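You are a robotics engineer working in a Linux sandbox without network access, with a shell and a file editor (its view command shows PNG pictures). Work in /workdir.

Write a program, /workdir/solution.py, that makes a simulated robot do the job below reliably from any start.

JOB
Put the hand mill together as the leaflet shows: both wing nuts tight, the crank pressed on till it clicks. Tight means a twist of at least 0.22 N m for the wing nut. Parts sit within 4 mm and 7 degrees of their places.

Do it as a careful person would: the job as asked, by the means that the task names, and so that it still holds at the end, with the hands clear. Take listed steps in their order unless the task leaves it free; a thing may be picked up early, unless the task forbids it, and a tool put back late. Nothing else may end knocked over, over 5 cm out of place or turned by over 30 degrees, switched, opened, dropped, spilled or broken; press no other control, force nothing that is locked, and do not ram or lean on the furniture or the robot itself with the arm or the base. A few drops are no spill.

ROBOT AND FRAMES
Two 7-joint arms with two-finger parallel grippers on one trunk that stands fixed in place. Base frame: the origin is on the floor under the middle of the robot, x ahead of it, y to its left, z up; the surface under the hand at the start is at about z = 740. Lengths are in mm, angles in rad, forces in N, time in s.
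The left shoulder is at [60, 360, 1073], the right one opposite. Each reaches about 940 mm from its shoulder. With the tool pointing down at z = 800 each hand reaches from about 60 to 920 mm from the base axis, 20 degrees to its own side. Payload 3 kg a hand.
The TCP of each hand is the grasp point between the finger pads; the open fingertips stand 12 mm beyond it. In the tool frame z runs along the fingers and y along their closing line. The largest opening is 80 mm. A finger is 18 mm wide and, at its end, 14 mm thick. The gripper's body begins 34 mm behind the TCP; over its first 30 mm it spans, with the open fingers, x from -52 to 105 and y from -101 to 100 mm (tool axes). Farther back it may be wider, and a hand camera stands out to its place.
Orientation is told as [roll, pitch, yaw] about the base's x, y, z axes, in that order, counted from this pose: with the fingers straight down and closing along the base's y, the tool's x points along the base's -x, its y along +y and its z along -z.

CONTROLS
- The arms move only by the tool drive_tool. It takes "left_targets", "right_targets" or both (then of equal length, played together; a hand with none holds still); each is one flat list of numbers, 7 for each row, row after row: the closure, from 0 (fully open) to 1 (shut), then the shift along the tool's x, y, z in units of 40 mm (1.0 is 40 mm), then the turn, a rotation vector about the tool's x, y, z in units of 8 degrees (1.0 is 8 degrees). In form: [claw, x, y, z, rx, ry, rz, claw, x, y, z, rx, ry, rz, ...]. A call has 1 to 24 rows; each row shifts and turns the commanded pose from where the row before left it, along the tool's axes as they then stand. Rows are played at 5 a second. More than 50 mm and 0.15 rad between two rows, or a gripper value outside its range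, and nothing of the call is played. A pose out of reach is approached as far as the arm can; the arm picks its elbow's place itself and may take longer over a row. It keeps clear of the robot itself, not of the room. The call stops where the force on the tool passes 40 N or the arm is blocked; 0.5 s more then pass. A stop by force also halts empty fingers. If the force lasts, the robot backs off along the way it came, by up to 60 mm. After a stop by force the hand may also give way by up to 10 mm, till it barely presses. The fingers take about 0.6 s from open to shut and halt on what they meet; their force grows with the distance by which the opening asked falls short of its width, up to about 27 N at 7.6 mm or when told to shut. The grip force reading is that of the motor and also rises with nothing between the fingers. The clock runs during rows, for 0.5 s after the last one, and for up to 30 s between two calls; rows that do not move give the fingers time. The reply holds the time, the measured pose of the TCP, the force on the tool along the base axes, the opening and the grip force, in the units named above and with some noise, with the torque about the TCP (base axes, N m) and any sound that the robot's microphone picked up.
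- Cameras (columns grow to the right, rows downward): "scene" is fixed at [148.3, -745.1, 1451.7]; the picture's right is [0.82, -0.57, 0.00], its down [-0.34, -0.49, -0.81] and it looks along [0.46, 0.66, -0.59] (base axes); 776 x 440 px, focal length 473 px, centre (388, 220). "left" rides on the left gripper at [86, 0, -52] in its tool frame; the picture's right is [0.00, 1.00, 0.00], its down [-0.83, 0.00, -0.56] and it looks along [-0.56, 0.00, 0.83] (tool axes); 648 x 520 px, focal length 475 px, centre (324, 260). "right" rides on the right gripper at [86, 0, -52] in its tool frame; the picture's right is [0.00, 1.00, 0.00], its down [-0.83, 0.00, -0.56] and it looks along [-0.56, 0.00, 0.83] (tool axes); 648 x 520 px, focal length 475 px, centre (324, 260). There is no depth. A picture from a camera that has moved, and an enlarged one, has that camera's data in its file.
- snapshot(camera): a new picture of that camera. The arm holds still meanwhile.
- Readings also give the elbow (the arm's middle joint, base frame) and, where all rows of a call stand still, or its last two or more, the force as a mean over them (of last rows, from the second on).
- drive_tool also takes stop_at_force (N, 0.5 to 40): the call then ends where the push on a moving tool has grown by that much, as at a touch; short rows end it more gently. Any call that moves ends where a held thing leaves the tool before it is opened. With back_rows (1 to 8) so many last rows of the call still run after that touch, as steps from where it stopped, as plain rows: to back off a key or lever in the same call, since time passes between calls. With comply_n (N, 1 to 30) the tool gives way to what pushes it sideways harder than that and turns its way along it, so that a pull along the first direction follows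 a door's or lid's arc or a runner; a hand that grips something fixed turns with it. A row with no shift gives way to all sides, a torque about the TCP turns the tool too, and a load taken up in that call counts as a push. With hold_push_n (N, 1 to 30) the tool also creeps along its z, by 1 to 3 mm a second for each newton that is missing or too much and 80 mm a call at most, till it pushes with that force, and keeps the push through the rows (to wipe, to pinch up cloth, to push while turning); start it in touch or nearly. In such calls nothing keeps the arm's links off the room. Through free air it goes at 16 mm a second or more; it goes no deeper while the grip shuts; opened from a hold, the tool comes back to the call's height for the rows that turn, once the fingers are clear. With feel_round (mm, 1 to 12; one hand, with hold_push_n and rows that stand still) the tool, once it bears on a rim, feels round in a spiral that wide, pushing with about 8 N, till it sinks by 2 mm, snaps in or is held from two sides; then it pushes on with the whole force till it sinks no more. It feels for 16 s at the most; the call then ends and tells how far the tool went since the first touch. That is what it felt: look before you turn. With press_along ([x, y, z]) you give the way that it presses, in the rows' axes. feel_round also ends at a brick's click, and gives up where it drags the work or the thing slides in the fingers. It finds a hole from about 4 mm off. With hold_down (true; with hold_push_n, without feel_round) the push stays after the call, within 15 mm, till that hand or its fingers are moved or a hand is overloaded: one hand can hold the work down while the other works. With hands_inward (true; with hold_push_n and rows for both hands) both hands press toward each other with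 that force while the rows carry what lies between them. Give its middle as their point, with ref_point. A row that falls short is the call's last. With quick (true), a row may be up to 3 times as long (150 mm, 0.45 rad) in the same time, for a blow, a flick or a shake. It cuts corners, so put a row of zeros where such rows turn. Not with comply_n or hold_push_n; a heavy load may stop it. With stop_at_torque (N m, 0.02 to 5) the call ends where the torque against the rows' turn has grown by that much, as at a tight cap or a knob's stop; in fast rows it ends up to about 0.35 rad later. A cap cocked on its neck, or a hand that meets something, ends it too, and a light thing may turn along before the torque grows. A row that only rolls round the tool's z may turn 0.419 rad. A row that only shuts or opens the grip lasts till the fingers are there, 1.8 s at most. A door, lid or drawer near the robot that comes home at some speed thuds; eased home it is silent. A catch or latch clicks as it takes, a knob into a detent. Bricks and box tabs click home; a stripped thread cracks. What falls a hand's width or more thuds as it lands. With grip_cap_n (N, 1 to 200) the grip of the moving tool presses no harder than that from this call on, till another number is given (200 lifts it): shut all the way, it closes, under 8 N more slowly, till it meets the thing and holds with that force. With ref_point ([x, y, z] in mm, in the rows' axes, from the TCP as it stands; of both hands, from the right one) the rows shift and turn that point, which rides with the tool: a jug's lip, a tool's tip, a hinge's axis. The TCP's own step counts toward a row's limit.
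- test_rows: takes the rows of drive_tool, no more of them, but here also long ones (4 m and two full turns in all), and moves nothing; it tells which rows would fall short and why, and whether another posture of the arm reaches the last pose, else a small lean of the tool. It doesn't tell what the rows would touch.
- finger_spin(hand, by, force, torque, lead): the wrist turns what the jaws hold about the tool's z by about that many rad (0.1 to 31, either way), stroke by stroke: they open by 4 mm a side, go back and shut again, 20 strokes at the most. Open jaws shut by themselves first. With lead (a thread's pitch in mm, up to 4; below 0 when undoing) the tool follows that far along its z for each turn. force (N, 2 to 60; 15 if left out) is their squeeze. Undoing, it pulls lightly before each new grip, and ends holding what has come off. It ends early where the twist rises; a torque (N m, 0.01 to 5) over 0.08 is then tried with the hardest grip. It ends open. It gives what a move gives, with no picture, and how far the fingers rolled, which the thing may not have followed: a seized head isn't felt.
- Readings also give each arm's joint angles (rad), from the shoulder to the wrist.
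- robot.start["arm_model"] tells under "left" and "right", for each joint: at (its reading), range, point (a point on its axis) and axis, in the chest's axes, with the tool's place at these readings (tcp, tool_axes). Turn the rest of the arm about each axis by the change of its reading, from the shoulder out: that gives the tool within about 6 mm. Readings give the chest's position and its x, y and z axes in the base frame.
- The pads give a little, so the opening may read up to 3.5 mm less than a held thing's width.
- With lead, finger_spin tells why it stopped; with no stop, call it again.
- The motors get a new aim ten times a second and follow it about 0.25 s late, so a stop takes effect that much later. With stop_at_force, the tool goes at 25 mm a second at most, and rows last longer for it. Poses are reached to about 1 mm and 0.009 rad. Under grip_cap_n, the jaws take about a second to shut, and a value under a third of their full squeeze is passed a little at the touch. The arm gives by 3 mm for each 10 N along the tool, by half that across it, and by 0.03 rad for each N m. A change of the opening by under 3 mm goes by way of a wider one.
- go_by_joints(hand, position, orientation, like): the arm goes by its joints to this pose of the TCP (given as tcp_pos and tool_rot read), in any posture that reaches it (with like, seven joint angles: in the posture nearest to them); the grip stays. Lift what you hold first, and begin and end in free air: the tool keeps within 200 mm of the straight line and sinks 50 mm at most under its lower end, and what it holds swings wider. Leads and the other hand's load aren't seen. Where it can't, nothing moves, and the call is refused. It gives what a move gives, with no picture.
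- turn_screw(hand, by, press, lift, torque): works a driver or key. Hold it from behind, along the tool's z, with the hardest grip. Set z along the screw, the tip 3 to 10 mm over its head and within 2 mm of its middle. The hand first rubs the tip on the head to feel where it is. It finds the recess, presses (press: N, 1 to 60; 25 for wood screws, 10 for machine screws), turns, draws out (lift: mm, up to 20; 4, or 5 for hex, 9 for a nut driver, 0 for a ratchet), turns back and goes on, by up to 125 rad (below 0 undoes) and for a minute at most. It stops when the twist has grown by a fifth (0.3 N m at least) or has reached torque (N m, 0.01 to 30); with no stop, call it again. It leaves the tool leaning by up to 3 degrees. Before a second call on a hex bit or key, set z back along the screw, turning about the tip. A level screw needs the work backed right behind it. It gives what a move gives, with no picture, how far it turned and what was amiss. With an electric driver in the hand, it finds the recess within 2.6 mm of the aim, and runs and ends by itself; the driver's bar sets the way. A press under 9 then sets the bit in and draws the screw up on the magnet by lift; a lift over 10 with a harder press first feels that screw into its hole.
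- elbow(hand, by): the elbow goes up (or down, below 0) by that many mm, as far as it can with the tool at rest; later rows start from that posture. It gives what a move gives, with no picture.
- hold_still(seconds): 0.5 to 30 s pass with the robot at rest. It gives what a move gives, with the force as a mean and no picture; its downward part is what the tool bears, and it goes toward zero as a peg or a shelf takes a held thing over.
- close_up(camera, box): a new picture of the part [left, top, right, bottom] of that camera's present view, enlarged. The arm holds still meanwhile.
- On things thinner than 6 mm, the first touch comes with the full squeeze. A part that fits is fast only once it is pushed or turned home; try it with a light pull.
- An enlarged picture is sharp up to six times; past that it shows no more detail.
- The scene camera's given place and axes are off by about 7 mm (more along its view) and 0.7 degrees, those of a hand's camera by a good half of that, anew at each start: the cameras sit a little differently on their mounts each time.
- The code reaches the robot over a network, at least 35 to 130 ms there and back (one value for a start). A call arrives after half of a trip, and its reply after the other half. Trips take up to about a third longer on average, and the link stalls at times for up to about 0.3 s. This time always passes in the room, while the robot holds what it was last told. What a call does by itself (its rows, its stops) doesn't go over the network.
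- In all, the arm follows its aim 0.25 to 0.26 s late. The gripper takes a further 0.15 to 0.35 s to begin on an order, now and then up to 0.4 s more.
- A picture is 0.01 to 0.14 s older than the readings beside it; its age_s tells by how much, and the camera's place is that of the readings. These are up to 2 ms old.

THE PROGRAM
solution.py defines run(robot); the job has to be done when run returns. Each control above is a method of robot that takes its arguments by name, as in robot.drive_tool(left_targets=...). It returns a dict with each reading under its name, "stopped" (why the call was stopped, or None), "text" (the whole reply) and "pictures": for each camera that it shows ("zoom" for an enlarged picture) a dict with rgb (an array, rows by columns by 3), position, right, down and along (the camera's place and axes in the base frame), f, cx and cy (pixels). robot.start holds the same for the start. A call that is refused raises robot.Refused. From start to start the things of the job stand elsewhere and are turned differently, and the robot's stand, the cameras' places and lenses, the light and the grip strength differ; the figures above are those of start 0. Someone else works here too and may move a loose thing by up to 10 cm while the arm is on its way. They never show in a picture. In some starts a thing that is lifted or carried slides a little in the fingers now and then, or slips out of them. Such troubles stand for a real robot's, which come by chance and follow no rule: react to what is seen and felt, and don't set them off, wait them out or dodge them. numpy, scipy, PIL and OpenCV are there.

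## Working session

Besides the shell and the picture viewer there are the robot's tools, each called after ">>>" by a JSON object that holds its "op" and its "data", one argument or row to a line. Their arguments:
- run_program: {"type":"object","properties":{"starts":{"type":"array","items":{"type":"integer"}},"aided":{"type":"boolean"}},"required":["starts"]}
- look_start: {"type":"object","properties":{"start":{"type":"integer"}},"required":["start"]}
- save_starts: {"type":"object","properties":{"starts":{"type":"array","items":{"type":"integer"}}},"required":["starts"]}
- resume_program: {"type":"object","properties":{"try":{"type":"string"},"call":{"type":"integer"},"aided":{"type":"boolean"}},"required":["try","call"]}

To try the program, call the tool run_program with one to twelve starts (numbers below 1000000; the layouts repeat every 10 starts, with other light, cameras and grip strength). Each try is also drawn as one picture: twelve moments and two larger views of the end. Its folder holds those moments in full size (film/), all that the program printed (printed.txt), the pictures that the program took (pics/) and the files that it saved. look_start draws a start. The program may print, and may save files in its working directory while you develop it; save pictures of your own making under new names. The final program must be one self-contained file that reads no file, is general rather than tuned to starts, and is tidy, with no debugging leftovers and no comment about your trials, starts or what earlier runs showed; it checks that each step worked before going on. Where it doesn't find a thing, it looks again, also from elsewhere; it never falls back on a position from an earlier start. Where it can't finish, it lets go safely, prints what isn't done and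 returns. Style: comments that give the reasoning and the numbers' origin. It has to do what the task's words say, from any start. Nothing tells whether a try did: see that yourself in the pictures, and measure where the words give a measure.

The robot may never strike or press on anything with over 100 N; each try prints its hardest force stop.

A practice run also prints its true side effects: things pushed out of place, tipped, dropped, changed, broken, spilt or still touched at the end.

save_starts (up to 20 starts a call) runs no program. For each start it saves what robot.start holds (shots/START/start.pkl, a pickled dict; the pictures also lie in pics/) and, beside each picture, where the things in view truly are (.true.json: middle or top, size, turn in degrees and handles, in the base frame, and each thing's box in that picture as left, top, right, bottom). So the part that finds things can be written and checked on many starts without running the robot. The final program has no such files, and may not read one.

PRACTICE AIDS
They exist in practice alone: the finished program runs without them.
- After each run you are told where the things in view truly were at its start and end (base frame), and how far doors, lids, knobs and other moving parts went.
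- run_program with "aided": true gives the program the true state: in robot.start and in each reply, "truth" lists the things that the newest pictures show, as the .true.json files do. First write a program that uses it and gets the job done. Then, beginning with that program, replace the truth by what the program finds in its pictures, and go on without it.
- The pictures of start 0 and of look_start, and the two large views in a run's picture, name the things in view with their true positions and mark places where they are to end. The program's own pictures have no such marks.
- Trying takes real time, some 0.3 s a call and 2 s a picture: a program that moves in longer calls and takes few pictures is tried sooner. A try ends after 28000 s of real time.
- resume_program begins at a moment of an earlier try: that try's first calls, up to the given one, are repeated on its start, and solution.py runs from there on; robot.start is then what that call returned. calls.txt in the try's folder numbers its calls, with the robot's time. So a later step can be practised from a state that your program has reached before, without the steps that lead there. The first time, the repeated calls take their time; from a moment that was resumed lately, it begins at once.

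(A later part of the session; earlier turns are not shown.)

>>> {"op": "run_program", "data": {
  "starts": [70,72,76,78],
  "aided": true
}}

```text
start 70: the program ran to its end; ended at 1702 s after 1237 calls; force stops 1, the hardest at 46 N; side effects: mill nut2 on the floor; picture: runs/042_start70/film.png
truly, at the start (base frame, mm): mill auger middle [566.0, 243.0, 758.0], turned -13.0 degrees; eared grinding plate middle [910.0, 178.0, 787.0], turned 0.0 degrees; hubbed grinding plate middle [910.0, 253.0, 786.0], turned 121.0 degrees; mill bridge middle [684.0, 26.0, 750.0], turned 73.0 degrees; mill hopper middle [820.0, -364.0, 782.0], turned 80.0 degrees; wing nut middle [842.0, 361.0, 751.0], turned -107.0 degrees; wing nut middle [671.0, 304.0, 751.0], turned -131.0 degrees; mill crank middle [660.0, -440.0, 752.0], turned 153.0 degrees
truly, at the end (base frame, mm): mill auger middle [650.0, -179.0, 879.0], turned 2.0 degrees; eared grinding plate middle [650.0, -126.0, 879.0], turned 113.0 degrees; hubbed grinding plate middle [650.0, -109.0, 878.0], turned 0.0 degrees; mill bridge middle [650.0, -102.0, 879.0], turned 90.0 degrees; mill hopper middle [820.0, -364.0, 782.0], turned 80.0 degrees; wing nut middle [576.0, 50.0, 747.0], turned 129.0 degrees; wing nut middle [-392.0, -558.0, 6.0], turned 68.0 degrees; mill crank middle [660.0, -440.0, 752.0], turned 153.0 degrees
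Trying again: the wing nut slipped out of the fingers.
Trying again: the wing nut lies where it cannot be gripped.
Trying again: the wing nut lies where it cannot be gripped.
Trying again: the wing nut slipped out of the fingers.
Trying again: the wing nut slipped out of the fingers.
Trying again: the wing nut slipped out of the fingers.
Trying again: the wing nut does not come to lie so that it can be mounted.
Trying again: the wing nut does not come to lie so that it can be mounted.
Not done: wing nut, wing nut, crank, hopper

start 72: the program ran to its end; ended at 933 s after 709 calls; force stops 0; side effects: none; picture: runs/042_start72/film.png
truly, at the start (base frame, mm): mill auger middle [611.0, 302.0, 758.0], turned -32.0 degrees; eared grinding plate middle [910.0, 278.0, 787.0], turned 0.0 degrees; hubbed grinding plate middle [910.0, 353.0, 786.0], turned 121.0 degrees; mill bridge middle [746.0, 64.0, 750.0], turned 96.0 degrees; mill hopper middle [809.0, -251.0, 782.0], turned 15.0 degrees; wing nut middle [717.0, 133.0, 751.0], turned 10.0 degrees; wing nut middle [593.0, 109.0, 751.0], turned -99.0 degrees; mill crank middle [589.0, -306.0, 752.0], turned 177.0 degrees
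truly, at the end (base frame, mm): eared grinding plate middle [650.0, -26.0, 879.0], turned 83.0 degrees; hubbed grinding plate middle [650.0, -9.0, 878.0], turned 0.0 degrees; mill bridge middle [650.0, -2.0, 879.0], turned 90.0 degrees; mill hopper middle [809.0, -251.0, 782.0], turned 15.0 degrees; wing nut middle [666.0, 36.0, 747.0], turned -106.0 degrees; mill crank middle [589.0, -306.0, 752.0], turned 177.0 degrees
Trying again: the fingers did not get hold of the wing nut.
Trying again: the fingers did not get hold of the wing nut.
Trying again: the fingers did not get hold of the wing nut.
Trying again: the fingers did not get hold of the wing nut.
Trying again: the fingers did not get hold of the wing nut.
Trying again: the fingers did not get hold of the wing nut.
Trying again: the wing nut slipped out of the fingers.
Trying again: the left arm was stopped on its way.
Not done: wing nut, wing nut, crank, hopper

start 76: the program ran to its end; ended at 767 s after 509 calls; force stops 0; side effects: none; picture: runs/042_start76/film.png
truly, at the start (base frame, mm): mill auger middle [610.0, 287.0, 758.0], turned 3.0 degrees; eared grinding plate middle [960.0, 228.0, 787.0], turned 0.0 degrees; hubbed grinding plate middle [960.0, 303.0, 786.0], turned 121.0 degrees; mill bridge middle [740.0, 26.0, 750.0], turned 90.0 degrees; mill hopper middle [796.0, -176.0, 782.0], turned 39.0 degrees; wing nut middle [814.0, 117.0, 751.0], turned 159.0 degrees; wing nut middle [715.0, 265.0, 751.0], turned -33.0 degrees; mill crank middle [740.0, -338.0, 752.0], turned 166.0 degrees
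truly, at the end (base frame, mm): eared grinding plate middle [700.0, -76.0, 879.0], turned 105.0 degrees; hubbed grinding plate middle [700.0, -59.0, 878.0], turned 0.0 degrees; mill bridge middle [700.0, -52.0, 879.0], turned 90.0 degrees; mill hopper middle [796.0, -176.0, 782.0], turned 39.0 degrees; wing nut middle [699.0, -59.0, 749.0], turned -81.0 degrees; wing nut middle [685.0, -65.0, 748.0], turned -54.0 degrees; mill crank middle [740.0, -338.0, 752.0], turned 166.0 degrees
Trying again: the wing nut lies where it cannot be gripped.
Trying again: the wing nut lies where it cannot be gripped.
Trying again: the wing nut lies where it cannot be gripped.
Trying again: the wing nut does not come to lie so that it can be mounted.
Trying again: the wing nut lies where it cannot be gripped.
Trying again: the wing nut lies where it cannot be gripped.
Trying again: the wing nut lies where it cannot be gripped.
Not done: wing nut, wing nut, crank, hopper

start 78: the program ran to its end; ended at 1676 s after 1145 calls; force stops 0; side effects: none; picture: runs/042_start78/film.png
truly, at the start (base frame, mm): mill auger middle [678.0, 280.0, 758.0], turned -6.0 degrees; eared grinding plate middle [910.0, 228.0, 787.0], turned 0.0 degrees; hubbed grinding plate middle [910.0, 303.0, 786.0], turned 121.0 degrees; mill bridge middle [622.0, 72.0, 750.0], turned 84.0 degrees; mill hopper middle [813.0, -296.0, 782.0], turned 100.0 degrees; wing nut middle [794.0, 122.0, 751.0], turned 151.0 degrees; wing nut middle [782.0, 301.0, 751.0], turned 12.0 degrees; mill crank middle [631.0, -345.0, 752.0], turned 173.0 degrees
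truly, at the end (base frame, mm): mill auger middle [650.0, -129.0, 879.0], turned 2.0 degrees; eared grinding plate middle [650.0, -76.0, 879.0], turned 98.0 degrees; hubbed grinding plate middle [650.0, -59.0, 878.0], turned 0.0 degrees; mill bridge middle [650.0, -52.0, 879.0], turned 90.0 degrees; mill hopper middle [813.0, -296.0, 782.0], turned 100.0 degrees; wing nut middle [689.0, 131.0, 751.0], turned 153.0 degrees; wing nut middle [621.0, -60.0, 747.0], turned 154.0 degrees; mill crank middle [631.0, -345.0, 752.0], turned 173.0 degrees
Trying again: the wing nut slipped out of the fingers.
Trying again: the fingers did not get hold of the wing nut.
Trying again: the wing nut lies where it cannot be gripped.
Trying again: the wing nut slipped out of the fingers.
Trying again: the wing nut does not come to lie so that it can be mounted.
Trying again: the wing nut slipped out of the fingers.
Trying again: the wing nut slipped out of the fingers.
Trying again: the fingers did not get hold of the wing nut.
Not done: wing nut, wing nut, crank, hopper
```

```bash
cd /workdir; for s in 70 72; do echo "=== $s"; awk '/== DONE bridge/{f=1} f' runs/042_start$s/log.txt | grep -v "reach:" | grep -v "pick wing nut False" | grep -v "examine wing nut False s0" | sed 's/; the commanded pose is now the measured one//; s/wing nut //' | cut -c1-175 | head -135; done
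```

```text
=== 70
[ 282 #236] == DONE bridge real 334
[ 290 #241] saw [672.4 304.  750.5] s1.52  err[ 1.4  0.  -0.5] tilt0 30
[ 303 #252] pick True 14.5 0
[ 303 #252] #### in hub grip after 22 s
     [ 308 #255] STOP None ['heard: thud'] [-0.7  0.2  0. ] [591.1 -52.3 881.6] 26.1
[ 311 #256] LET SLIP [591.4 -56.  882. ]
[ 311 #256] LOST [591.4 -56.  882. ] [([842.0, 361.0, 751.0], 0, -107.0), ([606.0, -54.0, 746.0], 115, -16.0)]
[ 329 #268] examine True s1.71 e0.69  [605.  -54.7 747. ] tilt 118  err[-1.  -0.7  1. ] tilt115 [31, 32, 33]
[ 347 #275] saw [605.6 -53.4 746.7] s1.63  err[-0.4  0.6  0.7] tilt115 34
[ 361 #288] pick True 35.1 1
[ 369 #292]  held e0.87 e0.87  slide [ 2.4 -3.   0.4] [-16.3   0.6  18.4] rel [  25.6  131.  -102.5] [ 1523.5 -1567.9 -2177.2]  err[ 1.5 -0.1 -2.4] tilt42 [35]
[ 378 #299]    touch left left [-0.5 -0.5 -1.5] F [ 0.2 -0.6  0.6] w 35.1
[ 381 #301] put down
[ 386 #305] no s0.48 36
[ 386 #305] LOST [614.4  45.8 750.9] [([842.0, 361.0, 751.0], 0, -107.0), ([597.0, 31.0, 746.0], 115, 127.0)]
[ 400 #315] examine True s1.66 e0.69  [596.5  31.  746.5] tilt 115  err[-0.5  0.   0.5] tilt115 [37, 38, 39]
[ 409 #321] saw [597.1  30.1 746.3] s1.72  err[ 0.1 -0.9  0.3] tilt115 40
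[ 420 #329] pick True 35.4 1
[ 431 #332]  held e0.87  slide [-0.5 -0.8 -0.3] [-10.4   8.8  -0.4] rel [ 31.2 163.4 -97.6] [-1022.3  1481.   1477.7]  err[ 1.  -0.5 -0.5] tilt68 [41]
[ 435 #334]    touch left left [ 0.9  0.2 -3.7] F [ 0.1 -0.2  0.4] w 35.4
[ 438 #336] put down
[ 443 #341] saw [600.4  79.4 746.7] s1.41  err[ 1.4 -0.6  0.7] tilt115 42
[ 455 #351] pick True 35.0 1
[ 459 #354]  held e0.87 e0.87  slide [-1.1  0.4  0. ] [ -23.4   -3.  -346.5] rel [  25.1  169.3 -101. ] [ 1356.6 -1619.6 -2166.3]  err[ 1.6 -0.1 -1.1] tilt36 [43]
[ 465 #357]    touch left left [-0.5 -0.2 -3.8] F [-0.1 -0.3  0.6] w 35.0
[ 468 #359] put down
[ 473 #363] saw [613.4  85.2 750.8] s1.74  err[-0.6 -0.8 -0.2] tilt0 44
[ 486 #374] pick True 14.4 0
[ 486 #374] #### in hub grip after 172 s
     [ 486 #377] STOP None ['heard: thud, thud, thud'] [ -4.2  19.1 -29.6] [589.1 -60.8 891.4] 30.5
     [ 486 #378] STOP stopped in row 1 (left hand): the force on the tool passed its limit at 46 N (the readings are from after the stop) [] [-0.5 -1.8 -0.2] [587.7 -62.1 889.
[ 486 #378] LET SLIP [587.7, -62.1, 889.2] 25.4
dev: the left arm was stopped on its way
[ 501 #380] LOST [608.3  40.9 842.4] [([842.0, 361.0, 751.0], 0, -107.0), ([-392.0, -558.0, 6.0], 115, 68.0)]
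Trying again: the slipped out of the fingers.
[ 590 #438] examine True s0.96 e0.70  [946.  244.6 755.3] tilt 144  err[ 104.  -116.4    4.3] tilt0 [60]
Trying again: the lies where it cannot be gripped.
Trying again: the lies where it cannot be gripped.
[ 606 #454] #### UNRECOVERED the lies where it cannot be gripped
[ 611 #458] saw [842.9 361.4 750.5] s1.54  err[ 0.9  0.4 -0.5] tilt0 61
[ 624 #469] pick True 14.1 0
[ 624 #469] #### in hub grip after 18 s
[ 624 #473] LET SLIP [768.7, 134.2, 805.4] 0.0
[ 630 #473] LOST [768.8 131.9 803.5] [([734.0, 81.0, 746.0], 115, -49.0), ([-392.0, -558.0, 6.0], 115, 68.0)]
dev: the slipped out of the fingers
[ 647 #483] examine True s1.68 e0.70  [734.3  80.5 746.6] tilt 114  err[ 0.3 -0.5  0.6] tilt115 [62, 63, 64]
[ 657 #489] saw [734.3  80.1 746.3] s1.62  err[ 0.3 -0.9  0.3] tilt115 65
[ 669 #500] pick True 35.5 1
[ 674 #503]  held e0.87  slide [-0.3  2.2 -2.1] [110.9  33.1 -13.5] rel [-16.2 170.7 -97.8] [ 1375.2 -1465.9 -2323.2]  err[0.5 0.2 0.5] tilt42 [66]
[ 682 #510]    touch left left [-0.2  0.2 -4.5] F [0.3 0.  1.6] w 35.5
[ 685 #512] put down
[ 691 #516] no s1.15 67
[ 691 #516] LOST [691.7  86.5 750.9] [([679.0, 71.0, 747.0], 90, -17.0), ([-392.0, -558.0, 6.0], 115, 68.0)]
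[ 704 #526] examine True s1.71 e0.72  [679.   71.2 747.3] tilt 90  err[0.  0.2 0.3] tilt90 [68, 69, 70]
[ 714 #532] saw [680.1  71.1 747.2] s1.43  err[1.1 0.1 0.2] tilt90 71
[ 726 #542] pick True 34.5 1
[ 730 #545]  held e0.84  slide [ 1.  -2.4 -0. ] [ -4.6 -39.6   4.2] rel [ -14.7  168.2 -102.4] [ 1463.  -1545.8 -1798.5]  err[ 1.4 -0.2 -0.8] tilt30 [72]
[ 738 #552]    touch left left [ 0.9  0.  -2.4] F [-0.4 -0.3  0.4] w 34.4
[ 741 #554] put down
[ 746 #558] saw [691.3  84.3 750.8] s1.71  err[-0.7 -0.7 -0.2] tilt0 73
[ 760 #570] pick True 14.2 0
[ 760 #570] #### in hub grip after 130 s
[ 760 #574] LET SLIP [684.3, -9.2, 827.6] 0.0
[ 766 #574] LOST [683.9 -11.9 825.8] [([681.0, -86.0, 747.0], 90, -128.0), ([-392.0, -558.0, 6.0], 115, 68.0)]
dev: the slipped out of the fingers
[ 781 #584] examine True s1.70 e0.71  [680.5 -85.9 747. ] tilt 89  err[-0.5  0.1 -0. ] tilt90 [74, 75, 76]
[ 794 #591] saw [680.6 -86.4 746.9] s1.39  err[-0.4 -0.4 -0.1] tilt90 77
[ 810 #603] pick True 9.5 1
[ 821 #606]  held e0.84 e0.84  slide [ 2.1 -0.1  4.9] [ 36.1   2.5 -91.9] rel [-71.  116.6 -96.4] [  901.1  1044.9 -1338.9]  err[-7.8 -4.7 -0.9] tilt89 [78]
[ 829 #612]    touch left left [-0.  -0.8 -3.3] F [-0.5  0.3 -0.2] w 9.5
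[ 832 #614] put down
[ 838 #619] saw [654.7  46.3 746.8] s1.48  err[-1.3  0.3 -0.2] tilt90 79
[ 841 #622] saw [655.4  45.8 746.9] s1.40  err[-0.6 -0.2 -0.1] tilt90 80
[ 856 #636] pick True 34.2 1
     [ 856 #638] STOP stopped in row 8 (left hand): the held thing left the tool [] [-0.5 -0.2 -0.3] [675.6  63.8 808.5] 0.1
[ 859 #638] LOST [671.3  61.2 799.3] [([696.0, 47.0, 747.0], 90, -44.0), ([-392.0, -558.0, 6.0], 115, 68.0)]
Trying again: the slipped out of the fingers.
[ 875 #648] examine True s1.68 e0.71  [695.5  46.5 746.9] tilt 90  err[-0.5 -0.5 -0.1] tilt90 [81, 82, 83]
[ 886 #654] saw [695.4  47.9 746.9] s1.44  err[-0.6  0.9 -0.1] tilt90 84
[ 901 #668] pick True 34.2 1
[ 909 #672]  held e0.88  slide [ 0.8 -2.  -0.2] [-13.6  15.6   5.5] rel [ -15.4  168.5 -103.4] [ 1238.3 -1539.  -1656.9]  err[ 1.3 -0.4 -1.9] tilt15 [85]
[ 914 #675]    touch left left [-0.3 -0.6 -2. ] F [-0.3  0.3 -0.1] w 14.3
[ 917 #677] put down
[ 922 #681] no s1.03 86
[ 922 #681] LOST [691.1  83.  750.9] [([682.0, 76.0, 751.0], 0, -131.0), ([-392.0, -558.0, 6.0], 115, 68.0)]
[ 935 #691] examine True s1.71 e0.77  [681.8  75.8 750.7] tilt 1  err[-0.2 -0.2 -0.3] tilt0 [87, 88, 89]
[ 942 #695] saw [683.   76.  750.6] s1.60  err[ 1.  -0.  -0.4] tilt0 90
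[ 955 #706] pick True 14.1 0
[ 955 #706] #### in hub grip after 189 s
     [ 958 #709] STOP None ['heard: thud'] [0.  0.2 0.6] [711.5 -40.4 880.1] 26.4
[ 961 #710] LET SLIP [711.  -44.8 880.6]
[ 961 #710] LOST [711.  -44.8 880.6] [([644.0, -81.0, 746.0], 115, 133.0), ([-392.0, -558.0, 6.0], 115, 68.0)]
[ 980 #722] examine True s1.66 e0.70  [643.6 -80.6 746.1] tilt 114  err[-0.4  0.4  0.1] tilt115 [91, 92, 93]
[ 993 #729] saw [643.4 -81.2 746. ] s1.51  err[-0.6 -0.2 -0. ] tilt115 94
[1005 #737] pick True 14.5 1
[1017 #740]  held e0.79 e0.85  slide [4.5 1.9 3.1] [-84.2 266.8 351.1] rel [-51.  127.9 -96.4] [-1427.7  1367.6  1001.3]  err[-3.7 -3.8 -0.9] tilt89 [95]
     [1019 #742] STOP stopped in row 1 (left hand): the held thing left the tool [] [ 0.2 -0.1  0.6] [650.3  35.1 783.3] 0.0
[1020 #742] LOST [649.3  39.6 772. ] [([658.0, 33.0, 747.0], 90, 57.0), ([-392.0, -558.0, 6.0], 115, 68.0)]
Trying again: the slipped out of the fingers.
[1037 #752] examine True s1.72 e0.72  [657.6  32.9 747.1] tilt 90  err[-0.4 -0.1  0.1] tilt90 [96, 97, 98]
[1046 #758] saw [657.2  33.4 747. ] s1.56  err[-0.8  0.4 -0. ] tilt90 99
[1060 #770] pick True 34.4 1
[1065 #773]  held e0.88 e0.88  slide [ 0.9 -4.  -1.3] [15.3 24.  -1.2] rel [ -56.8  126.4 -107.3] [  756.  -1892.3 -2154.1]  err[ 1.8  0.6 -2.8] tilt16 [100]
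[1070 #776]    touch left left [ 0.2 -0.3 -1.2] F [0.6 0.  0. ] w 34.4
[1073 #778] put down
[1079 #782] saw [649.5  42.6 750.7] s1.68  err[-0.5 -0.4 -0.3] tilt0 101
[1091 #792] pick True 14.1 0
[1091 #792] #### in hub grip after 126 s
     [1096 #795] STOP None ['heard: thud'] [-0.3 -0.1  0.1] [708.2 -46.  879.7] 26.0
[1098 #796] LET SLIP [707.7 -49.9 879.9]
[1098 #796] LOST [707.7 -49.9 879.9] [([643.0, -57.0, 747.0], 90, -148.0), ([-392.0, -558.0, 6.0], 115, 68.0)]
[1116 #808] examine True s1.68 e0.72  [642.7 -57.  746.9] tilt 89  err[-0.3 -0.  -0.1] tilt90 [102, 103, 104]
[1127 #814] saw [643.1 -57.5 746.9] s1.50  err[ 0.1 -0.5 -0.1] tilt90 105
[1138 #824] pick True 12.4 1
[1146 #828]  held e0.70 e0.73  slide [  4.4  -9.2 -13.8] [151.5  89.5  85.6] rel [ -54.8  125.8 -112.7] [  612.  -1716.6 -2082.2]  err[-3.  -0.  -9.1] tilt54 [106]
[1154 #833] put down
[1160 #837] no s0.97 107
[1160 #837] LOST [648.9  44.8 750.9] [([666.0, 44.0, 746.0], 115, -98.0), ([-392.0, -558.0, 6.0], 115, 68.0)]
[1174 #847] examine True s1.73 e0.72  [665.7  43.6 746. ] tilt 118  err[-0.3 -0.4  0. ] tilt115 [108, 109, 110]
[1187 #854] saw [665.3  44.8 746.2] s1.64  err[-0.7  0.8  0.2] tilt115 111
[1199 #864] pick True 25.1 1
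     [1199 #866] STOP stopped in row 1 (left hand): the held thing left the tool [] [-0.6  0.8  0.4] [677.4  45.5 774.7] 0.1
[1208 #866] LOST [673.8  46.8 764.3] [([679.0, 46.0, 746.0], 115, -81.0), ([-392.0, -558.0, 6.0], 115, 68.0)]
Trying again: the slipped out of the fingers.
[1226 #877] examine True s1.73 e0.76  [678.4  45.5 745.6] tilt 117  err[-0.6 -0.5 -0.4] tilt115 [112, 113, 114]
[1238 #884] saw [678.   46.4 745.8] s1.57  err[-1.   0.4 -0.2] tilt115 115
[1248 #892] pick True 35.8 1
[1263 #896]  held e0.87  slide [0.4 2.9 1. ] [-142.3  -34.8   18.2] rel [-12.4 169.6 -98.9] [ 1583.3 -1709.5 -2056.3]  err[ 0.6 -0.4 -0.8] tilt42 [116]
[1271 #903]    touch left left [ 0.4  1.  -6.2] F [-0.6 -0.7  0.2] w 35.2
[1275 #905] put down
[1280 #911] no s1.10 117
[1280 #911] LOST [685.6  78.  748.1] [([676.0, 72.0, 746.0], 115, 112.0), ([-392.0, -558.0, 6.0], 115, 68.0)]
[1294 #921] examine True s1.65 e0.72  [676.2  72.  746.7] tilt 115  err[ 0.2 -0.   0.7] tilt115 [118, 119, 120]
[1302 #925] saw [676.   71.4 746.6] s1.64  err[-0.  -0.6  0.6] tilt115 121
[1316 #937] pick True 34.8 1
=== 72
[ 300 #259] == DONE bridge real 362
[ 304 #263] saw [593.4 108.1 750.6] s1.69  err[ 0.4 -0.9 -0.4] tilt0 32
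[ 317 #274] pick True 13.9 0
[ 317 #274] #### in hub grip after 18 s
     [ 317 #277] STOP None ['heard: thud'] [-0.4  0.3  0.7] [594.8 118.2 880.4] 24.2
[ 317 #278] LET SLIP [594.8, 118.3, 880.4] 0.3
[ 323 #278] LOST [593.8 116.6 876.5] [([730.0, 222.0, 751.0], 0, 11.0), ([598.0, 60.0, 747.0], 90, 95.0)]
dev: the slipped out of the fingers
[ 337 #288] examine True s1.65 e0.61  [598.6  59.3 746.8] tilt 90  err[ 0.6 -0.7 -0.2] tilt90 [33, 34, 35]
[ 355 #295] saw [598.3  59.5 747. ] s1.74  err[ 0.3 -0.5  0. ] tilt90 36
Trying again: the fingers did not get hold of the wing nut.
[ 375 #312] no s0.24 37
[ 375 #312] LOST [598.3  59.5 747. ] [([730.0, 222.0, 751.0], 0, 11.0), ([706.0, 128.0, 747.0], 90, 93.0)]
[ 395 #323] examine True s1.63 e0.60  [706.3 127.2 746.5] tilt 87  err[ 0.3 -0.8 -0.5] tilt90 [38, 39, 40]
[ 407 #330] saw [707.  127.3 746.5] s1.68  err[ 1.  -0.7 -0.5] tilt90 41
[ 420 #338] pick True 11.1 1
[ 431 #342]  held e0.67 e0.66  slide [ 8.4 -2.6  1.2] [ 51.9   2.5 296. ] rel [  26.3  126.2 -102. ] [ 227.5 2025.5 1756.5]  err[ 0.6 11.3  3.5] tilt25 [42]
[ 436 #344]    touch left left [-0.5  0.1 -6. ] F [0.3 0.6 0. ] w 11.0
[ 439 #346] put down
[ 444 #350] saw [613.9 132.5 750.4] s1.68  err[-0.1  0.5 -0.6] tilt0 43
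Trying again: the fingers did not get hold of the wing nut.
[ 467 #371] saw [614.6 132.2 750.3] s1.71  err[ 0.6  0.2 -0.7] tilt0 44
[ 481 #382] pick True 13.8 0
[ 481 #382] #### in hub grip after 158 s
[ 491 #387] LET SLIP [590.2  46.1 883.6]
[ 491 #387] LOST [590.2  46.1 883.6] [([730.0, 222.0, 751.0], 0, 11.0), ([581.0, 49.0, 751.0], 0, -28.0)]
[ 508 #399] examine True s1.67 e0.63  [581.8  48.6 750.4] tilt 1  err[ 0.8 -0.4 -0.6] tilt0 [45, 46, 47]
[ 518 #405] saw [582.3  48.3 750.1] s1.67  err[ 1.3 -0.7 -0.9] tilt0 48
[ 529 #414] pick True 14.3 1
[ 532 #417]  held e0.86  slide [ 0.5 -2.7 -1.1] [-29.5  -7.  -16.8] rel [  20.7  126.1 -104.3] [1363.3  835.4  848.2]  err[ 0.6  0.6 -0.5] tilt1 [49]
[ 540 #424]    touch left left [ 0.4  0.1 -4.2] F [ 0.5  0.7 -0.1] w 13.9
[ 543 #426] put down
[ 546 #430] saw [609.3 139.7 750.6] s1.74  err[ 0.3 -0.3 -0.4] tilt0 50
[ 562 #445] pick True 14.2 0
[ 562 #445] #### in hub grip after 68 s
[ 570 #449] LET SLIP [590.2  52.3 883.3]
[ 570 #449] LOST [590.2  52.3 883.3] [([730.0, 222.0, 751.0], 0, 11.0), ([746.0, 40.0, 747.0], 90, 51.0)]
[ 586 #461] examine True s1.65 e0.60  [747.2  39.3 745.7] tilt 87  err[ 1.2 -0.7 -1.3] tilt90 [51, 52, 53]
[ 597 #467] saw [746.3  37.7 745.7] s1.70  err[ 0.3 -2.3 -1.3] tilt90 54
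Trying again: the fingers did not get hold of the wing nut.
[ 612 #485] saw [746.1  37.4 745.6] s1.69  err[ 0.1 -2.6 -1.4] tilt90 55
Trying again: the fingers did not get hold of the wing nut.
[ 635 #506] saw [745.6  37.1 745.6] s1.69  err[-0.4 -2.9 -1.4] tilt90 56
[ 650 #517] pick True 14.8 1
[ 663 #520]  held e0.70 e0.74  slide [2.5 1.9 4.7] [64.3 50.6 25. ] rel [  9.9 119.1 -95.5] [ 1005.1   982.6 -1257.9]  err[-4.5 -7.3  1.2] tilt92 [57]
[ 668 #523]    touch left left [ 0.2 -1.  -6.3] F [-0.3  0.7  0.2] w 14.8
[ 671 #525] put down
[ 678 #531] no s0.96 58
[ 678 #531] LOST [610.  141.1 747.6] [([730.0, 222.0, 751.0], 0, 11.0), ([618.0, 151.0, 747.0], 90, 77.0)]
[ 695 #542] examine True s1.62 e0.60  [618.5 150.9 746.9] tilt 88  err[ 0.5 -0.1 -0.1] tilt90 [59, 60, 61]
[ 707 #547] saw [618.9 150.6 746.8] s1.50  err[ 0.9 -0.4 -0.2] tilt90 62
[ 724 #560] pick True 6.8 1
[ 734 #564]  held e0.53 e0.54  slide [ 8.  -2.2 -3.3] [ 2.8 -4.   0.1] rel [  22.8  162.6 -106.6] [ 114.6 2074.4 1659.3]  err[ 1.3 -1.5  9.5] tilt19 [63]
[ 741 #571]    touch left left [ -0.9   0.6 -12.9] F [-0.2  0.5 -0.9] w 2.7
[ 744 #575]  held e0.52 e0.53  slide [ 8.  -2.2 -3.3] [ 2.8 -4.   0.1] rel [  23.2  241.5 -103.1] [ 111.  2067.3 1671. ]  err[ 1.6 -2.7  9. ] tilt18 [64]
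[ 748 #577]    touch left left [  0.   -0.4 -12.7] F [-0.1  0.2 -0.8] w 2.7
[ 752 #579] put down
[ 756 #583] saw [611.5 262.  750.9] s1.16  err[ 0.5 -1.  -0.1] tilt0 65
[ 760 #586]    touch left left [ -0.9   1.2 -19.1] F [-0.7 -0.4  1.2] w 30.0
Trying again: the fingers did not get hold of the wing nut.
[ 763 #591] saw [611.5 261.9 750.7] s1.18  err[ 0.5 -1.1 -0.3] tilt0 66
[ 766 #593]    touch left left [ -0.7   1.4 -19. ] F [-1.1 -0.2  0.6] w 30.0
[ 769 #595] #### UNRECOVERED the fingers did not get hold of the wing nut
[ 772 #598] saw [729.9 221.8 750.6] s1.66  err[-0.1 -0.2 -0.4] tilt0 67
[ 785 #609] pick True 14.1 0
[ 785 #609] #### in hub grip after 16 s
[ 785 #613] LET SLIP [704.4, 75.1, 845.2] 0.0
[ 791 #613] LOST [703.8  71.9 844.6] [([681.0, 8.0, 747.0], 90, -126.0), ([611.0, 263.0, 751.0], 0, -179.0)]
dev: the slipped out of the fingers
[ 805 #623] examine True s1.62 e0.58  [681.2   8.4 747.3] tilt 95  err[0.2 0.4 0.3] tilt90 [68, 69, 70]
[ 819 #630] saw [681.7   8.3 747. ] s1.29  err[0.7 0.3 0. ] tilt90 71
Trying again: the fingers did not get hold of the wing nut.
[ 839 #648] no s1.01 72
[ 839 #648] LOST [681.7   8.3 747. ] [([682.0, 8.0, 747.0], 90, -132.0), ([611.0, 263.0, 751.0], 0, -179.0)]
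[ 856 #659] examine True s1.56 e0.63  [682.2   8.2 747.5] tilt 98  err[0.2 0.2 0.5] tilt90 [73, 74, 75]
[ 880 #671] LOST [682.2  19.9 764. ] [([670.0, 28.0, 746.0], 115, -124.0), ([611.0, 263.0, 751.0], 0, -179.0)]
Trying again: the slipped out of the fingers.
     [ 880 #673] STOP stopped in row 1 (left hand): the held thing left the tool [] [-0.5 -0.1 -0.2] [678.5  28.7 773.1] 0.1
Trying again: the left arm was stopped on its way.
[ 898 #684] examine True s1.63 e0.58  [670.4  27.2 746.7] tilt 114  err[ 0.4 -0.8  0.7] tilt115 [76, 77, 78]
[ 911 #691] saw [670.7  28.4 746.5] s1.64  err[0.7 0.4 0.5] tilt115 79
     [ 925 #705] STOP stopped in row 4 (left hand): the held thing left the tool [] [ 0.3 -0.2  0.8] [669.2  40.7 773.4] 0.2
[ 928 #705] LOST [671.5  38.1 763.1] [([666.0, 36.0, 747.0], 90, -106.0), ([611.0, 263.0, 751.0], 0, -179.0)]
[ 928 #705] #### UNRECOVERED the slipped out of the fingers
Not done: wing nut, wing nut, crank, hopper
```

```bash
cd /workdir && for s in 76 78; do echo "=== $s"; awk '/== DONE bridge/{f=1} f' runs/042_start$s/log.txt | grep -v "reach:" | grep -v "pick wing nut False" | grep -v "examine wing nut False s0" | grep -v " saw \| touch\|put down" | sed 's/; the commanded pose is now the measured one//; s/wing nut //' | cut -c1-165 | head -100; done;  awk '/== DONE bridge/{f=1} f' runs/042_start70/log.txt | grep -v "reach:" | grep -v "pick wing nut False" | grep -v " saw \| touch\|put down" | tail -32 | sed 's/; the commanded pose is now the measured one//; s/wing nut //' | cut -c1-165
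```

```text
=== 76
[ 274 #228] == DONE bridge real 325
[ 295 #247] pick True 14.3 0
[ 295 #247] #### in hub grip after 21 s
     [ 295 #250] STOP None ['heard: thud'] [-0.3 -1.   0.1] [637.5 -10.1 889.5] 24.0
[ 295 #251] LET SLIP [635.2, -9.8, 882.5] 5.4
[ 307 #254] LET SLIP [635.7 -13.6 882.4]
[ 307 #254] LOST [635.7 -13.6 882.4] [([814.0, 117.0, 751.0], 0, 159.0), ([686.0, -65.0, 748.0], 86, -54.0)]
[ 325 #266] examine True s1.42 e0.67  [685.7 -64.3 747.9] tilt 85  err[-0.3  0.7 -0.1] tilt86 [31, 32, 33]
Trying again: the lies where it cannot be gripped.
Trying again: the lies where it cannot be gripped.
Trying again: the lies where it cannot be gripped.
[ 370 #286] #### UNRECOVERED the lies where it cannot be gripped
[ 396 #297] pick True 14.1 0
[ 396 #297] #### in hub grip after 26 s
     [ 396 #300] STOP None ['heard: thud'] [-0.3 -0.2 -0.2] [799.3 113.  880.1] 24.2
[ 396 #301] LET SLIP [799.3, 112.9, 880.1] 0.2
[ 403 #301] LOST [799.3 111.1 876.7] [([769.0, 57.0, 746.0], 115, 20.0), ([686.0, -65.0, 748.0], 86, -54.0)]
dev: the slipped out of the fingers
[ 419 #311] examine True s1.71 e0.74  [769.2  58.2 747. ] tilt 116  err[0.2 1.2 1. ] tilt115 [35, 36, 37]
[ 439 #323] pick True 34.9 1
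[ 462 #327]  held e0.86  slide [1.1 0.7 0.4] [-14.1  27.4  11.7] rel [ 28.9 122.  -94.6] [-1166.7  1152.2   552.5]  err[-0.2  0.3 -0.5] tilt115 [39]
[ 492 #349] pick True 35.0 1
[ 499 #352]  held e0.87  slide [ 1.6 -1.5 -0.4] [ 2.2 -2.6 24.2] rel [  20.8  132.3 -101.7] [ 1714.3  -791.9 -1717. ]  err[ 0.3  1.  -1.3] tilt42 [41]
[ 515 #365] no s0.79 42
[ 515 #365] LOST [779.   97.4 751. ] [([777.0, 78.0, 747.0], 90, 6.0), ([686.0, -65.0, 748.0], 86, -54.0)]
[ 530 #375] examine True s1.72 e0.68  [778.2  78.8 747. ] tilt 89  err[ 1.2  0.8 -0. ] tilt90 [43, 44, 45]
[ 554 #392] pick True 22.5 1
[ 574 #396]  held e0.77 e0.79  slide [ 4.1 -0.6  6.1] [18.3 30.4 93.9] rel [ 29.7 128.9 -95.2] [-1488.5  1512.1  1138.7]  err[-0.1  0.9 -0.7] tilt90 [47]
[ 599 #414] no s1.08 49
[ 599 #414] LOST [780.7  89.6 747.8] [([782.0, 84.0, 747.0], 90, -84.0), ([686.0, -65.0, 748.0], 86, -54.0)]
[ 613 #424] examine True s1.75 e0.71  [782.7  84.  747.1] tilt 88  err[ 0.7 -0.   0.1] tilt90 [50, 51, 52]
[ 639 #443] pick True 35.6 1
[ 652 #447]  held e0.88  slide [ 1.1 -1.8 -1.5] [ 22.5  15.4 -10.8] rel [ -23.8  122.1 -105.3] [1274.2  -32.8 -349.6]  err[ 0.4  0.2 -2. ] tilt21 [54]
Trying again: the does not come to lie so that it can be mounted.
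[ 689 #469] pick True 14.1 0
[ 689 #469] #### in hub grip after 286 s
     [ 693 #472] STOP None ['heard: thud'] [ 0.9  0.1 -0.1] [757.    7.3 876.9] 25.9
[ 696 #473] LET SLIP [757.    3.5 877.1]
[ 696 #473] LOST [757.    3.5 877.1] [([699.0, -59.0, 749.0], 77, -81.0), ([685.0, -65.0, 748.0], 86, -54.0)]
[ 716 #485] examine True s1.24 e0.68  [699.6 -58.7 749.1] tilt 75  err[0.6 0.3 0.1] tilt77 [56, 57, 58]
Trying again: the lies where it cannot be gripped.
Trying again: the lies where it cannot be gripped.
Trying again: the lies where it cannot be gripped.
[ 761 #505] #### UNRECOVERED the lies where it cannot be gripped
Not done: wing nut, wing nut, crank, hopper
=== 78
[ 304 #245] == DONE bridge real 361
[ 330 #262] pick True 14.1 0
[ 330 #262] #### in hub grip after 26 s
[ 330 #266] LET SLIP [627.5, 65.3, 838.6] 0.0
[ 338 #266] LOST [627.9  62.4 838.3] [([794.0, 122.0, 751.0], 0, 151.0), ([633.0, 77.0, 751.0], 0, -162.0)]
dev: the slipped out of the fingers
[ 354 #276] examine True s1.67 e0.75  [633.4  77.1 750. ] tilt 1  err[ 0.4  0.1 -1. ] tilt0 [31, 32, 33]
[ 376 #290] pick True 14.0 0
[ 376 #290] #### in hub grip after 38 s
[ 376 #294] LET SLIP [587.8, -2.2, 901.3] 23.3
     [ 383 #295] STOP None ['heard: thud'] [-0.2  0.1 -0.1] [587.8  -2.2 901.4] 26.4
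[ 385 #296] LET SLIP [587.4  -6.6 902. ]
[ 385 #296] LOST [587.4  -6.6 902. ] [([794.0, 122.0, 751.0], 0, 151.0), ([574.0, 15.0, 747.0], 90, -160.0)]
[ 404 #308] examine True s1.70 e0.68  [574.   14.5 746.7] tilt 91  err[-0.  -0.5 -0.3] tilt90 [35, 36, 37]
[ 434 #329] pick True 34.2 1
[ 438 #332]  held e0.86  slide [ 0.7 -1.4 -0.7] [20.4  8.5 15.3] rel [  24.9  163.9 -105.5] [  44.  1923.  1949.3]  err[ 0.9 -0.4 -0.7] tilt16 [39]
[ 466 #351] pick True 14.2 0
[ 466 #351] #### in hub grip after 77 s
     [ 470 #354] STOP None ['heard: thud'] [-0.2  0.   0. ] [588.2   0.1 878.5] 26.0
[ 473 #355] LET SLIP [588.4  -4.  878.8]
[ 473 #355] LOST [588.4  -4.  878.8] [([794.0, 122.0, 751.0], 0, 151.0), ([524.0, -67.0, 746.0], 115, -178.0)]
[ 492 #367] examine True s1.67 e0.73  [523.9 -66.8 745.9] tilt 115  err[-0.1  0.2 -0.1] tilt115 [41, 42, 43]
[ 516 #384] pick True 36.0 1
     [ 516 #386] STOP stopped in row 17 (left hand): the held thing left the tool [] [ 1.5  0.8 -0.1] [ 513.4 -117.2  956.9] 0.2
[ 522 #386] LOST [ 512.3 -114.   945.6] [([794.0, 122.0, 751.0], 0, 151.0), ([607.0, -44.0, 747.0], 90, 132.0)]
Trying again: the slipped out of the fingers.
[ 536 #396] examine True s1.68 e0.67  [607.1 -44.3 746.4] tilt 92  err[ 0.1 -0.3 -0.6] tilt90 [45, 46, 47]
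Trying again: the fingers did not get hold of the wing nut.
[ 579 #423] no s0.92 49
[ 579 #423] LOST [607.3 -44.8 746.5] [([794.0, 122.0, 751.0], 0, 151.0), ([621.0, -60.0, 747.0], 90, 154.0)]
[ 596 #433] examine True s1.52 e0.68  [621.  -60.5 746.5] tilt 91  err[ 0.  -0.5 -0.5] tilt90 [50, 51, 52]
Trying again: the lies where it cannot be gripped.
[ 612 #439] #### UNRECOVERED the lies where it cannot be gripped
[ 635 #455] pick True 14.2 0
[ 635 #455] #### in hub grip after 23 s
     [ 639 #458] STOP None ['heard: thud'] [0.  0.1 0.2] [704.6   8.3 873.8] 25.9
[ 642 #459] LET SLIP [704.4   5.5 875.1]
[ 642 #459] LOST [704.4   5.5 875.1] [([662.0, -24.0, 747.0], 90, -131.0), ([621.0, -60.0, 747.0], 90, 154.0)]
[ 661 #471] examine True s1.69 e0.68  [662.1 -24.4 746.6] tilt 92  err[ 0.1 -0.4 -0.4] tilt90 [54, 55, 56]
[ 691 #489] pick True 13.5 1
[ 707 #493]  held e0.65 e0.72  slide [ -0.8  -2.4 -10.6] [ 30.3 160.6 -51.4] rel [ -94.3  166.8 -105.7] [-203.1 1144.6 2663.1]  err[ 1.7  3.3 -6.8] tilt67 [58]
[ 722 #504] no s0.85 59
[ 722 #504] LOST [606.  130.7 758. ] [([607.0, 137.0, 751.0], 0, -93.0), ([621.0, -60.0, 747.0], 90, 154.0)]
[ 740 #514] examine True s1.73 e0.75  [608.5 136.4 749.8] tilt 1  err[ 1.5 -0.6 -1.2] tilt0 [60, 61, 62]
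[ 764 #529] pick True 14.2 0
[ 767 #532]  held e0.88  slide [ 0.5 -0.1  0.4] [-17.7  -1.    6.1] rel [ -99.7  164.5 -104.3] [ 762.5 1715.6 1734.3]  err[-1.   0.  -1.2] tilt0 [64]
[ 801 #556] pick True 14.2 0
[ 801 #556] #### in hub grip after 156 s
     [ 806 #559] STOP None ['heard: thud'] [0.1 0.6 0.2] [718.6   0.8 882.7] 25.8
[ 808 #560] LET SLIP [718.4  -3.  882.3]
[ 808 #560] LOST [718.4  -3.  882.3] [([680.0, 2.0, 746.0], 115, -148.0), ([621.0, -60.0, 747.0], 90, 154.0)]
[ 828 #572] examine True s1.70 e0.69  [680.5   2.  746.1] tilt 115  err[ 0.5 -0.   0.1] tilt115 [66, 67, 68]
[ 854 #590] pick True 34.8 1
[ 861 #594]  held e0.87 e0.87  slide [ 0.2  2.9 -3.1] [175.3  52.   -9.6] rel [-15.2 130.  -98.2] [ 1425.2 -1547.8 -2283.2]  err[ 1.   0.1 -0.8] tilt43 [70]
[ 877 #604] no s0.81 71
[ 877 #604] LOST [693.9  96.9 751.1] [([682.0, 79.0, 746.0], 115, -20.0), ([621.0, -60.0, 747.0], 90, 154.0)]
[ 891 #614] examine True s1.68 e0.72  [683.3  78.1 744.8] tilt 114  err[ 1.3 -0.9 -1.2] tilt115 [72, 73, 74]
[ 918 #633] pick True 36.5 1
[ 929 #636]  held e0.85  slide [ 0.2 -0.8 -0.3] [-29.   33.   15.1] rel [-52.7 174.9 -95.9] [-1737.2   875.2  2280.6]  err[ 0.5  0.7 -0.6] tilt69 [76]
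[ 965 #664] LOST [647.2 125.  746.4] [([727.0, 155.0, 747.0], 90, -168.0), ([621.0, -60.0, 747.0], 90, 154.0)]
Trying again: the slipped out of the fingers.
[ 983 #674] examine True s1.71 e0.73  [728.  155.1 746.2] tilt 90  err[ 1.   0.1 -0.8] tilt90 [78, 79, 80]
[1006 #690] pick True 34.1 1
[1012 #693]  held e0.86  slide [ 0.7  0.1 -0.5] [ 15.4 -13.    6.5] rel [ -16.7  207.8 -103.3] [ 1221.2 -1581.1 -1666.8]  err[ 1.   0.3 -1.4] tilt16 [82]
[1042 #716] pick True 14.0 0
[1042 #716] #### in hub grip after 230 s
     [1047 #719] STOP None ['heard: thud'] [-0.1  0.7 -0.1] [714.4   6.4 881.8] 25.9
[1049 #720] LET SLIP [715.   3. 882.]
[1049 #720] LOST [715.   3. 882.] [([825.0, -43.0, 747.0], 90, -71.0), ([621.0, -60.0, 747.0], 90, 154.0)]
[1069 #732] examine True s1.61 e0.66  [825.7 -43.2 746.5] tilt 90  err[ 0.7 -0.2 -0.5] tilt90 [84, 85, 86]
[1094 #748] pick True 9.1 1
[1105 #751]  held e0.66 e0.64  slide [22.6  2.4 -2.4] [-35.6 -75.7  59.4] rel [  28.7  126.4 -117.2] [-664.2 1058.3 1057.8]  err[  3.8  -0.2 -18.2] tilt107 [88]
[1139 #777] pick True 35.1 1
[1144 #780]  held e0.76 e0.86  slide [-3.5  2.9 -1.1] [  -6.6  296.4 -415.8] rel [-14.5 127.  -99.1] [ 1472.5 -1699.1 -2138.9]  err[ 1.1  0.1 -1.5] tilt41 [90]
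[1161 #791] no s0.74 91
[1161 #791] LOST [693.5  90.9 751.1] [([677.0, 83.0, 746.0], 115, -71.0), ([621.0, -60.0, 747.0], 90, 154.0)]
[1176 #801] examine True s1.63 e0.69  [677.4  82.8 746.1] tilt 115  err[ 0.4 -0.2  0.1] tilt115 [92, 93, 94]
[1203 #822] pick True 36.4 1
[1214 #825]  held e0.85  slide [ 1.2 -0.3 -0.9] [-2.4 36.3 39.4] rel [-91.  167.5 -99.9] [-883.1 1445.7 1898.8]  err[ 0.6 -0.6 -0.3] tilt55 [96]
[1250 #855] pick True 34.8 1
[1254 #858]  held e0.80 e0.87  slide [-1.1 -1.4 -0.1] [ -37.   227.5 -297.8] rel [ -92.9  163.6 -103.8] [-601.1 1883.1 1865.5]  err[ 0.8 -0.9 -0.7] tilt36 [99]
Trying again: the does not come to lie so that it can be mounted.
[1294 #886] pick True 14.1 0
[1294 #886] #### in hub grip after 241 s
     [1299 #889] STOP None ['heard: thud'] [-0.6 -0.3  0. ] [711.3   1.3 881.9] 26.2
[1302 #890] LET SLIP [711.3  -2.3 881.7]
[1302 #890] LOST [711.3  -2.3 881.7] [([803.0, 1.0, 747.0], 90, -3.0), ([621.0, -60.0, 747.0], 90, 154.0)]
[1322 #902] examine True s1.65 e0.68  [803.5   0.9 746.2] tilt 89  err[ 0.5 -0.1 -0.8] tilt90 [102, 103, 104]
[1349 #923] pick True 34.0 1
     [1349 #925] STOP stopped in row 5 (left hand): the held thing left the tool [] [ 0.4 -0.6  1. ] [792.6  39.5 810.1] 0.0
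[1352 #925] LOST [792.2  35.1 800.3] [([768.0, -38.0, 746.0], 115, 121.0), ([621.0, -60.0, 747.0], 90, 154.0)]
Trying again: the slipped out of the fingers.
[1367 #935] examine True s1.67 e0.71  [768.2 -37.7 747.5] tilt 116  err[0.2 0.3 1.5] tilt115 [106, 107, 108]
[1395 #951] pick True 13.7 1
[1409 #954]  held e0.64 e0.63  slide [-1.6  0.6 -0.4] [-73.7 -13.8 -22.8] rel [-12.7 122.1 -92.1] [-1319.2   962.2   735.5]  err[ -0.1 -10.1   1.6] tilt112 [110]
[1441 #981] pick True 34.7 1
[1446 #984]  held e0.86  slide [ 1.7  0.  -0.6] [-13.1  24.3  39.8] rel [ -14.5  129.9 -101.5] [ 1483.7 -1589.2 -2150. ]  err[ 1.6  0.4 -0.9] tilt41 [113]
[1463 #997] no s0.57 114
[1463 #997] LOST [695.1  95.9 751.1] [([679.0, 81.0, 746.0], 115, 134.0), ([621.0, -60.0, 747.0], 90, 154.0)]
[1478 #1007] examine True s1.64 e0.65  [679.4  80.9 746. ] tilt 114  err[ 0.4 -0.1  0. ] tilt115 [115, 116, 117]
[1386 #990] no s0.90 129
[1386 #990] LOST [612.7  87.2 750.9] [([601.0, 69.0, 746.0], 115, 159.0), ([-392.0, -558.0, 6.0], 115, 68.0)]
[1399 #1000] examine True s1.73 e0.74  [601.4  68.5 745.9] tilt 115  err[ 0.4 -0.5 -0.1] tilt115 [130, 131, 132]
[1424 #1021] pick True 35.0 1
[1436 #1024]  held e0.87  slide [ 1.1 -0.5 -0.7] [0.7 2.3 3.8] rel [-89.7 164.6 -98.9] [-851.8 1653.2 1648.9]  err[ 1.3 -0.4 -1.4] tilt54 [134]
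Trying again: the does not come to lie so that it can be mounted.
[1470 #1055] pick True 11.2 1
[1475 #1058]  held e0.74 e0.73  slide [ 4.3 -5.3  7.6] [ -78.3 -169.9  142.9] rel [ -97.6  174.4 -103.3] [  729.  -1729.5 -1997.6]  err[ 3.6 -2.2  0.4] tilt39 [137]
[1490 #1069] no s0.49 138
[1490 #1069] LOST [611.4  81.9 750.9] [([585.0, 65.0, 746.0], 115, 92.0), ([-392.0, -558.0, 6.0], 115, 68.0)]
[1504 #1079] examine True s1.64 e0.71  [584.8  64.7 746.8] tilt 115  err[-0.2 -0.3  0.8] tilt115 [139, 140, 141]
[1524 #1096] pick True 34.9 1
[1528 #1099]  held e0.87  slide [ 0.8 -2.1 -0.5] [-3.1  7.4  6.6] rel [ -94.9  169.5 -101.7] [ 1480.1 -1609.1 -2189.7]  err[ 0.9 -0.3 -1.4] tilt41 [143]
[1545 #1112] no s0.70 144
[1545 #1112] LOST [613.1  84.6 750.9] [([597.0, 70.0, 746.0], 115, 132.0), ([-392.0, -558.0, 6.0], 115, 68.0)]
[1558 #1122] examine True s1.69 e0.69  [596.6  70.  746.6] tilt 115  err[-0.4  0.   0.6] tilt115 [145, 146, 147]
[1582 #1143] pick True 35.3 1
[1586 #1146]  held e0.87 e0.87  slide [-0.7  2.  -2.8] [144.6  32.3  22.1] rel [-94.  169.2 -97.7] [ 1368.3 -1508.8 -2279.5]  err[ 0.7 -0.1 -0.2] tilt40 [149]
[1603 #1159] no s0.69 150
[1603 #1159] LOST [611.2  86.7 750.9] [([597.0, 71.0, 747.0], 90, 161.0), ([-392.0, -558.0, 6.0], 115, 68.0)]
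[1617 #1169] examine True s1.71 e0.72  [596.5  70.5 747.1] tilt 89  err[-0.5 -0.5  0.1] tilt90 [151, 152, 153]
[1639 #1186] pick True 22.8 1
[1642 #1189]  held e0.83 e0.83  slide [  5.6 -10.    6.9] [-137.2   -8.5  121.3] rel [ -96.3  174.  -110. ] [ 1313.  -1445.3 -1750.8]  err[ 2.4  0.8 -7.8] tilt31 [15
Trying again: the does not come to lie so that it can be mounted.
[1658 #1202] no s0.48 156
[1658 #1202] LOST [613.   83.4 750.9] [([598.0, 64.0, 746.0], 115, 132.0), ([-392.0, -558.0, 6.0], 115, 68.0)]
[1672 #1212] examine True s1.68 e0.70  [597.3  64.4 746.5] tilt 115  err[-0.7  0.4  0.5] tilt115 [157, 158, 159]
[1694 #1231] pick True 35.4 1
     [1694 #1233] STOP stopped in row 9 (left hand): the held thing left the tool [] [ 1.   0.6 -0.6] [602.9  51.3 786.4] 0.0
[1697 #1233] LOST [599.1  48.  776.2] [([576.0, 50.0, 747.0], 90, 129.0), ([-392.0, -558.0, 6.0], 115, 68.0)]
[1697 #1233] #### UNRECOVERED the slipped out of the fingers
Not done: wing nut, wing nut, crank, hopper
```

```bash
cd /workdir && python3 - <<'EOF'
import cv2,glob,numpy as np
o=[]
for n in (36,41,54,62,65,71):
    im=cv2.imread(glob.glob(f'runs/042_start72/d{n:03d}_*')[0]); g=(im[...,1]>200)&(im[...,0]<90)&(im[...,2]<90); v,u=np.nonzero(g); u,v=int(u.mean()),int(v.mean())
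    u=np.clip(u,100,548); v=np.clip(v,100,420); o.append(cv2.resize(im[v-100:v+100,u-100:u+100],None,fx=2.2,fy=2.2))
cv2.imwrite('m.jpg',np.vstack([np.hstack(o[:3]),np.hstack(o[3:])]))
EOF
```

```text
(no output)
```

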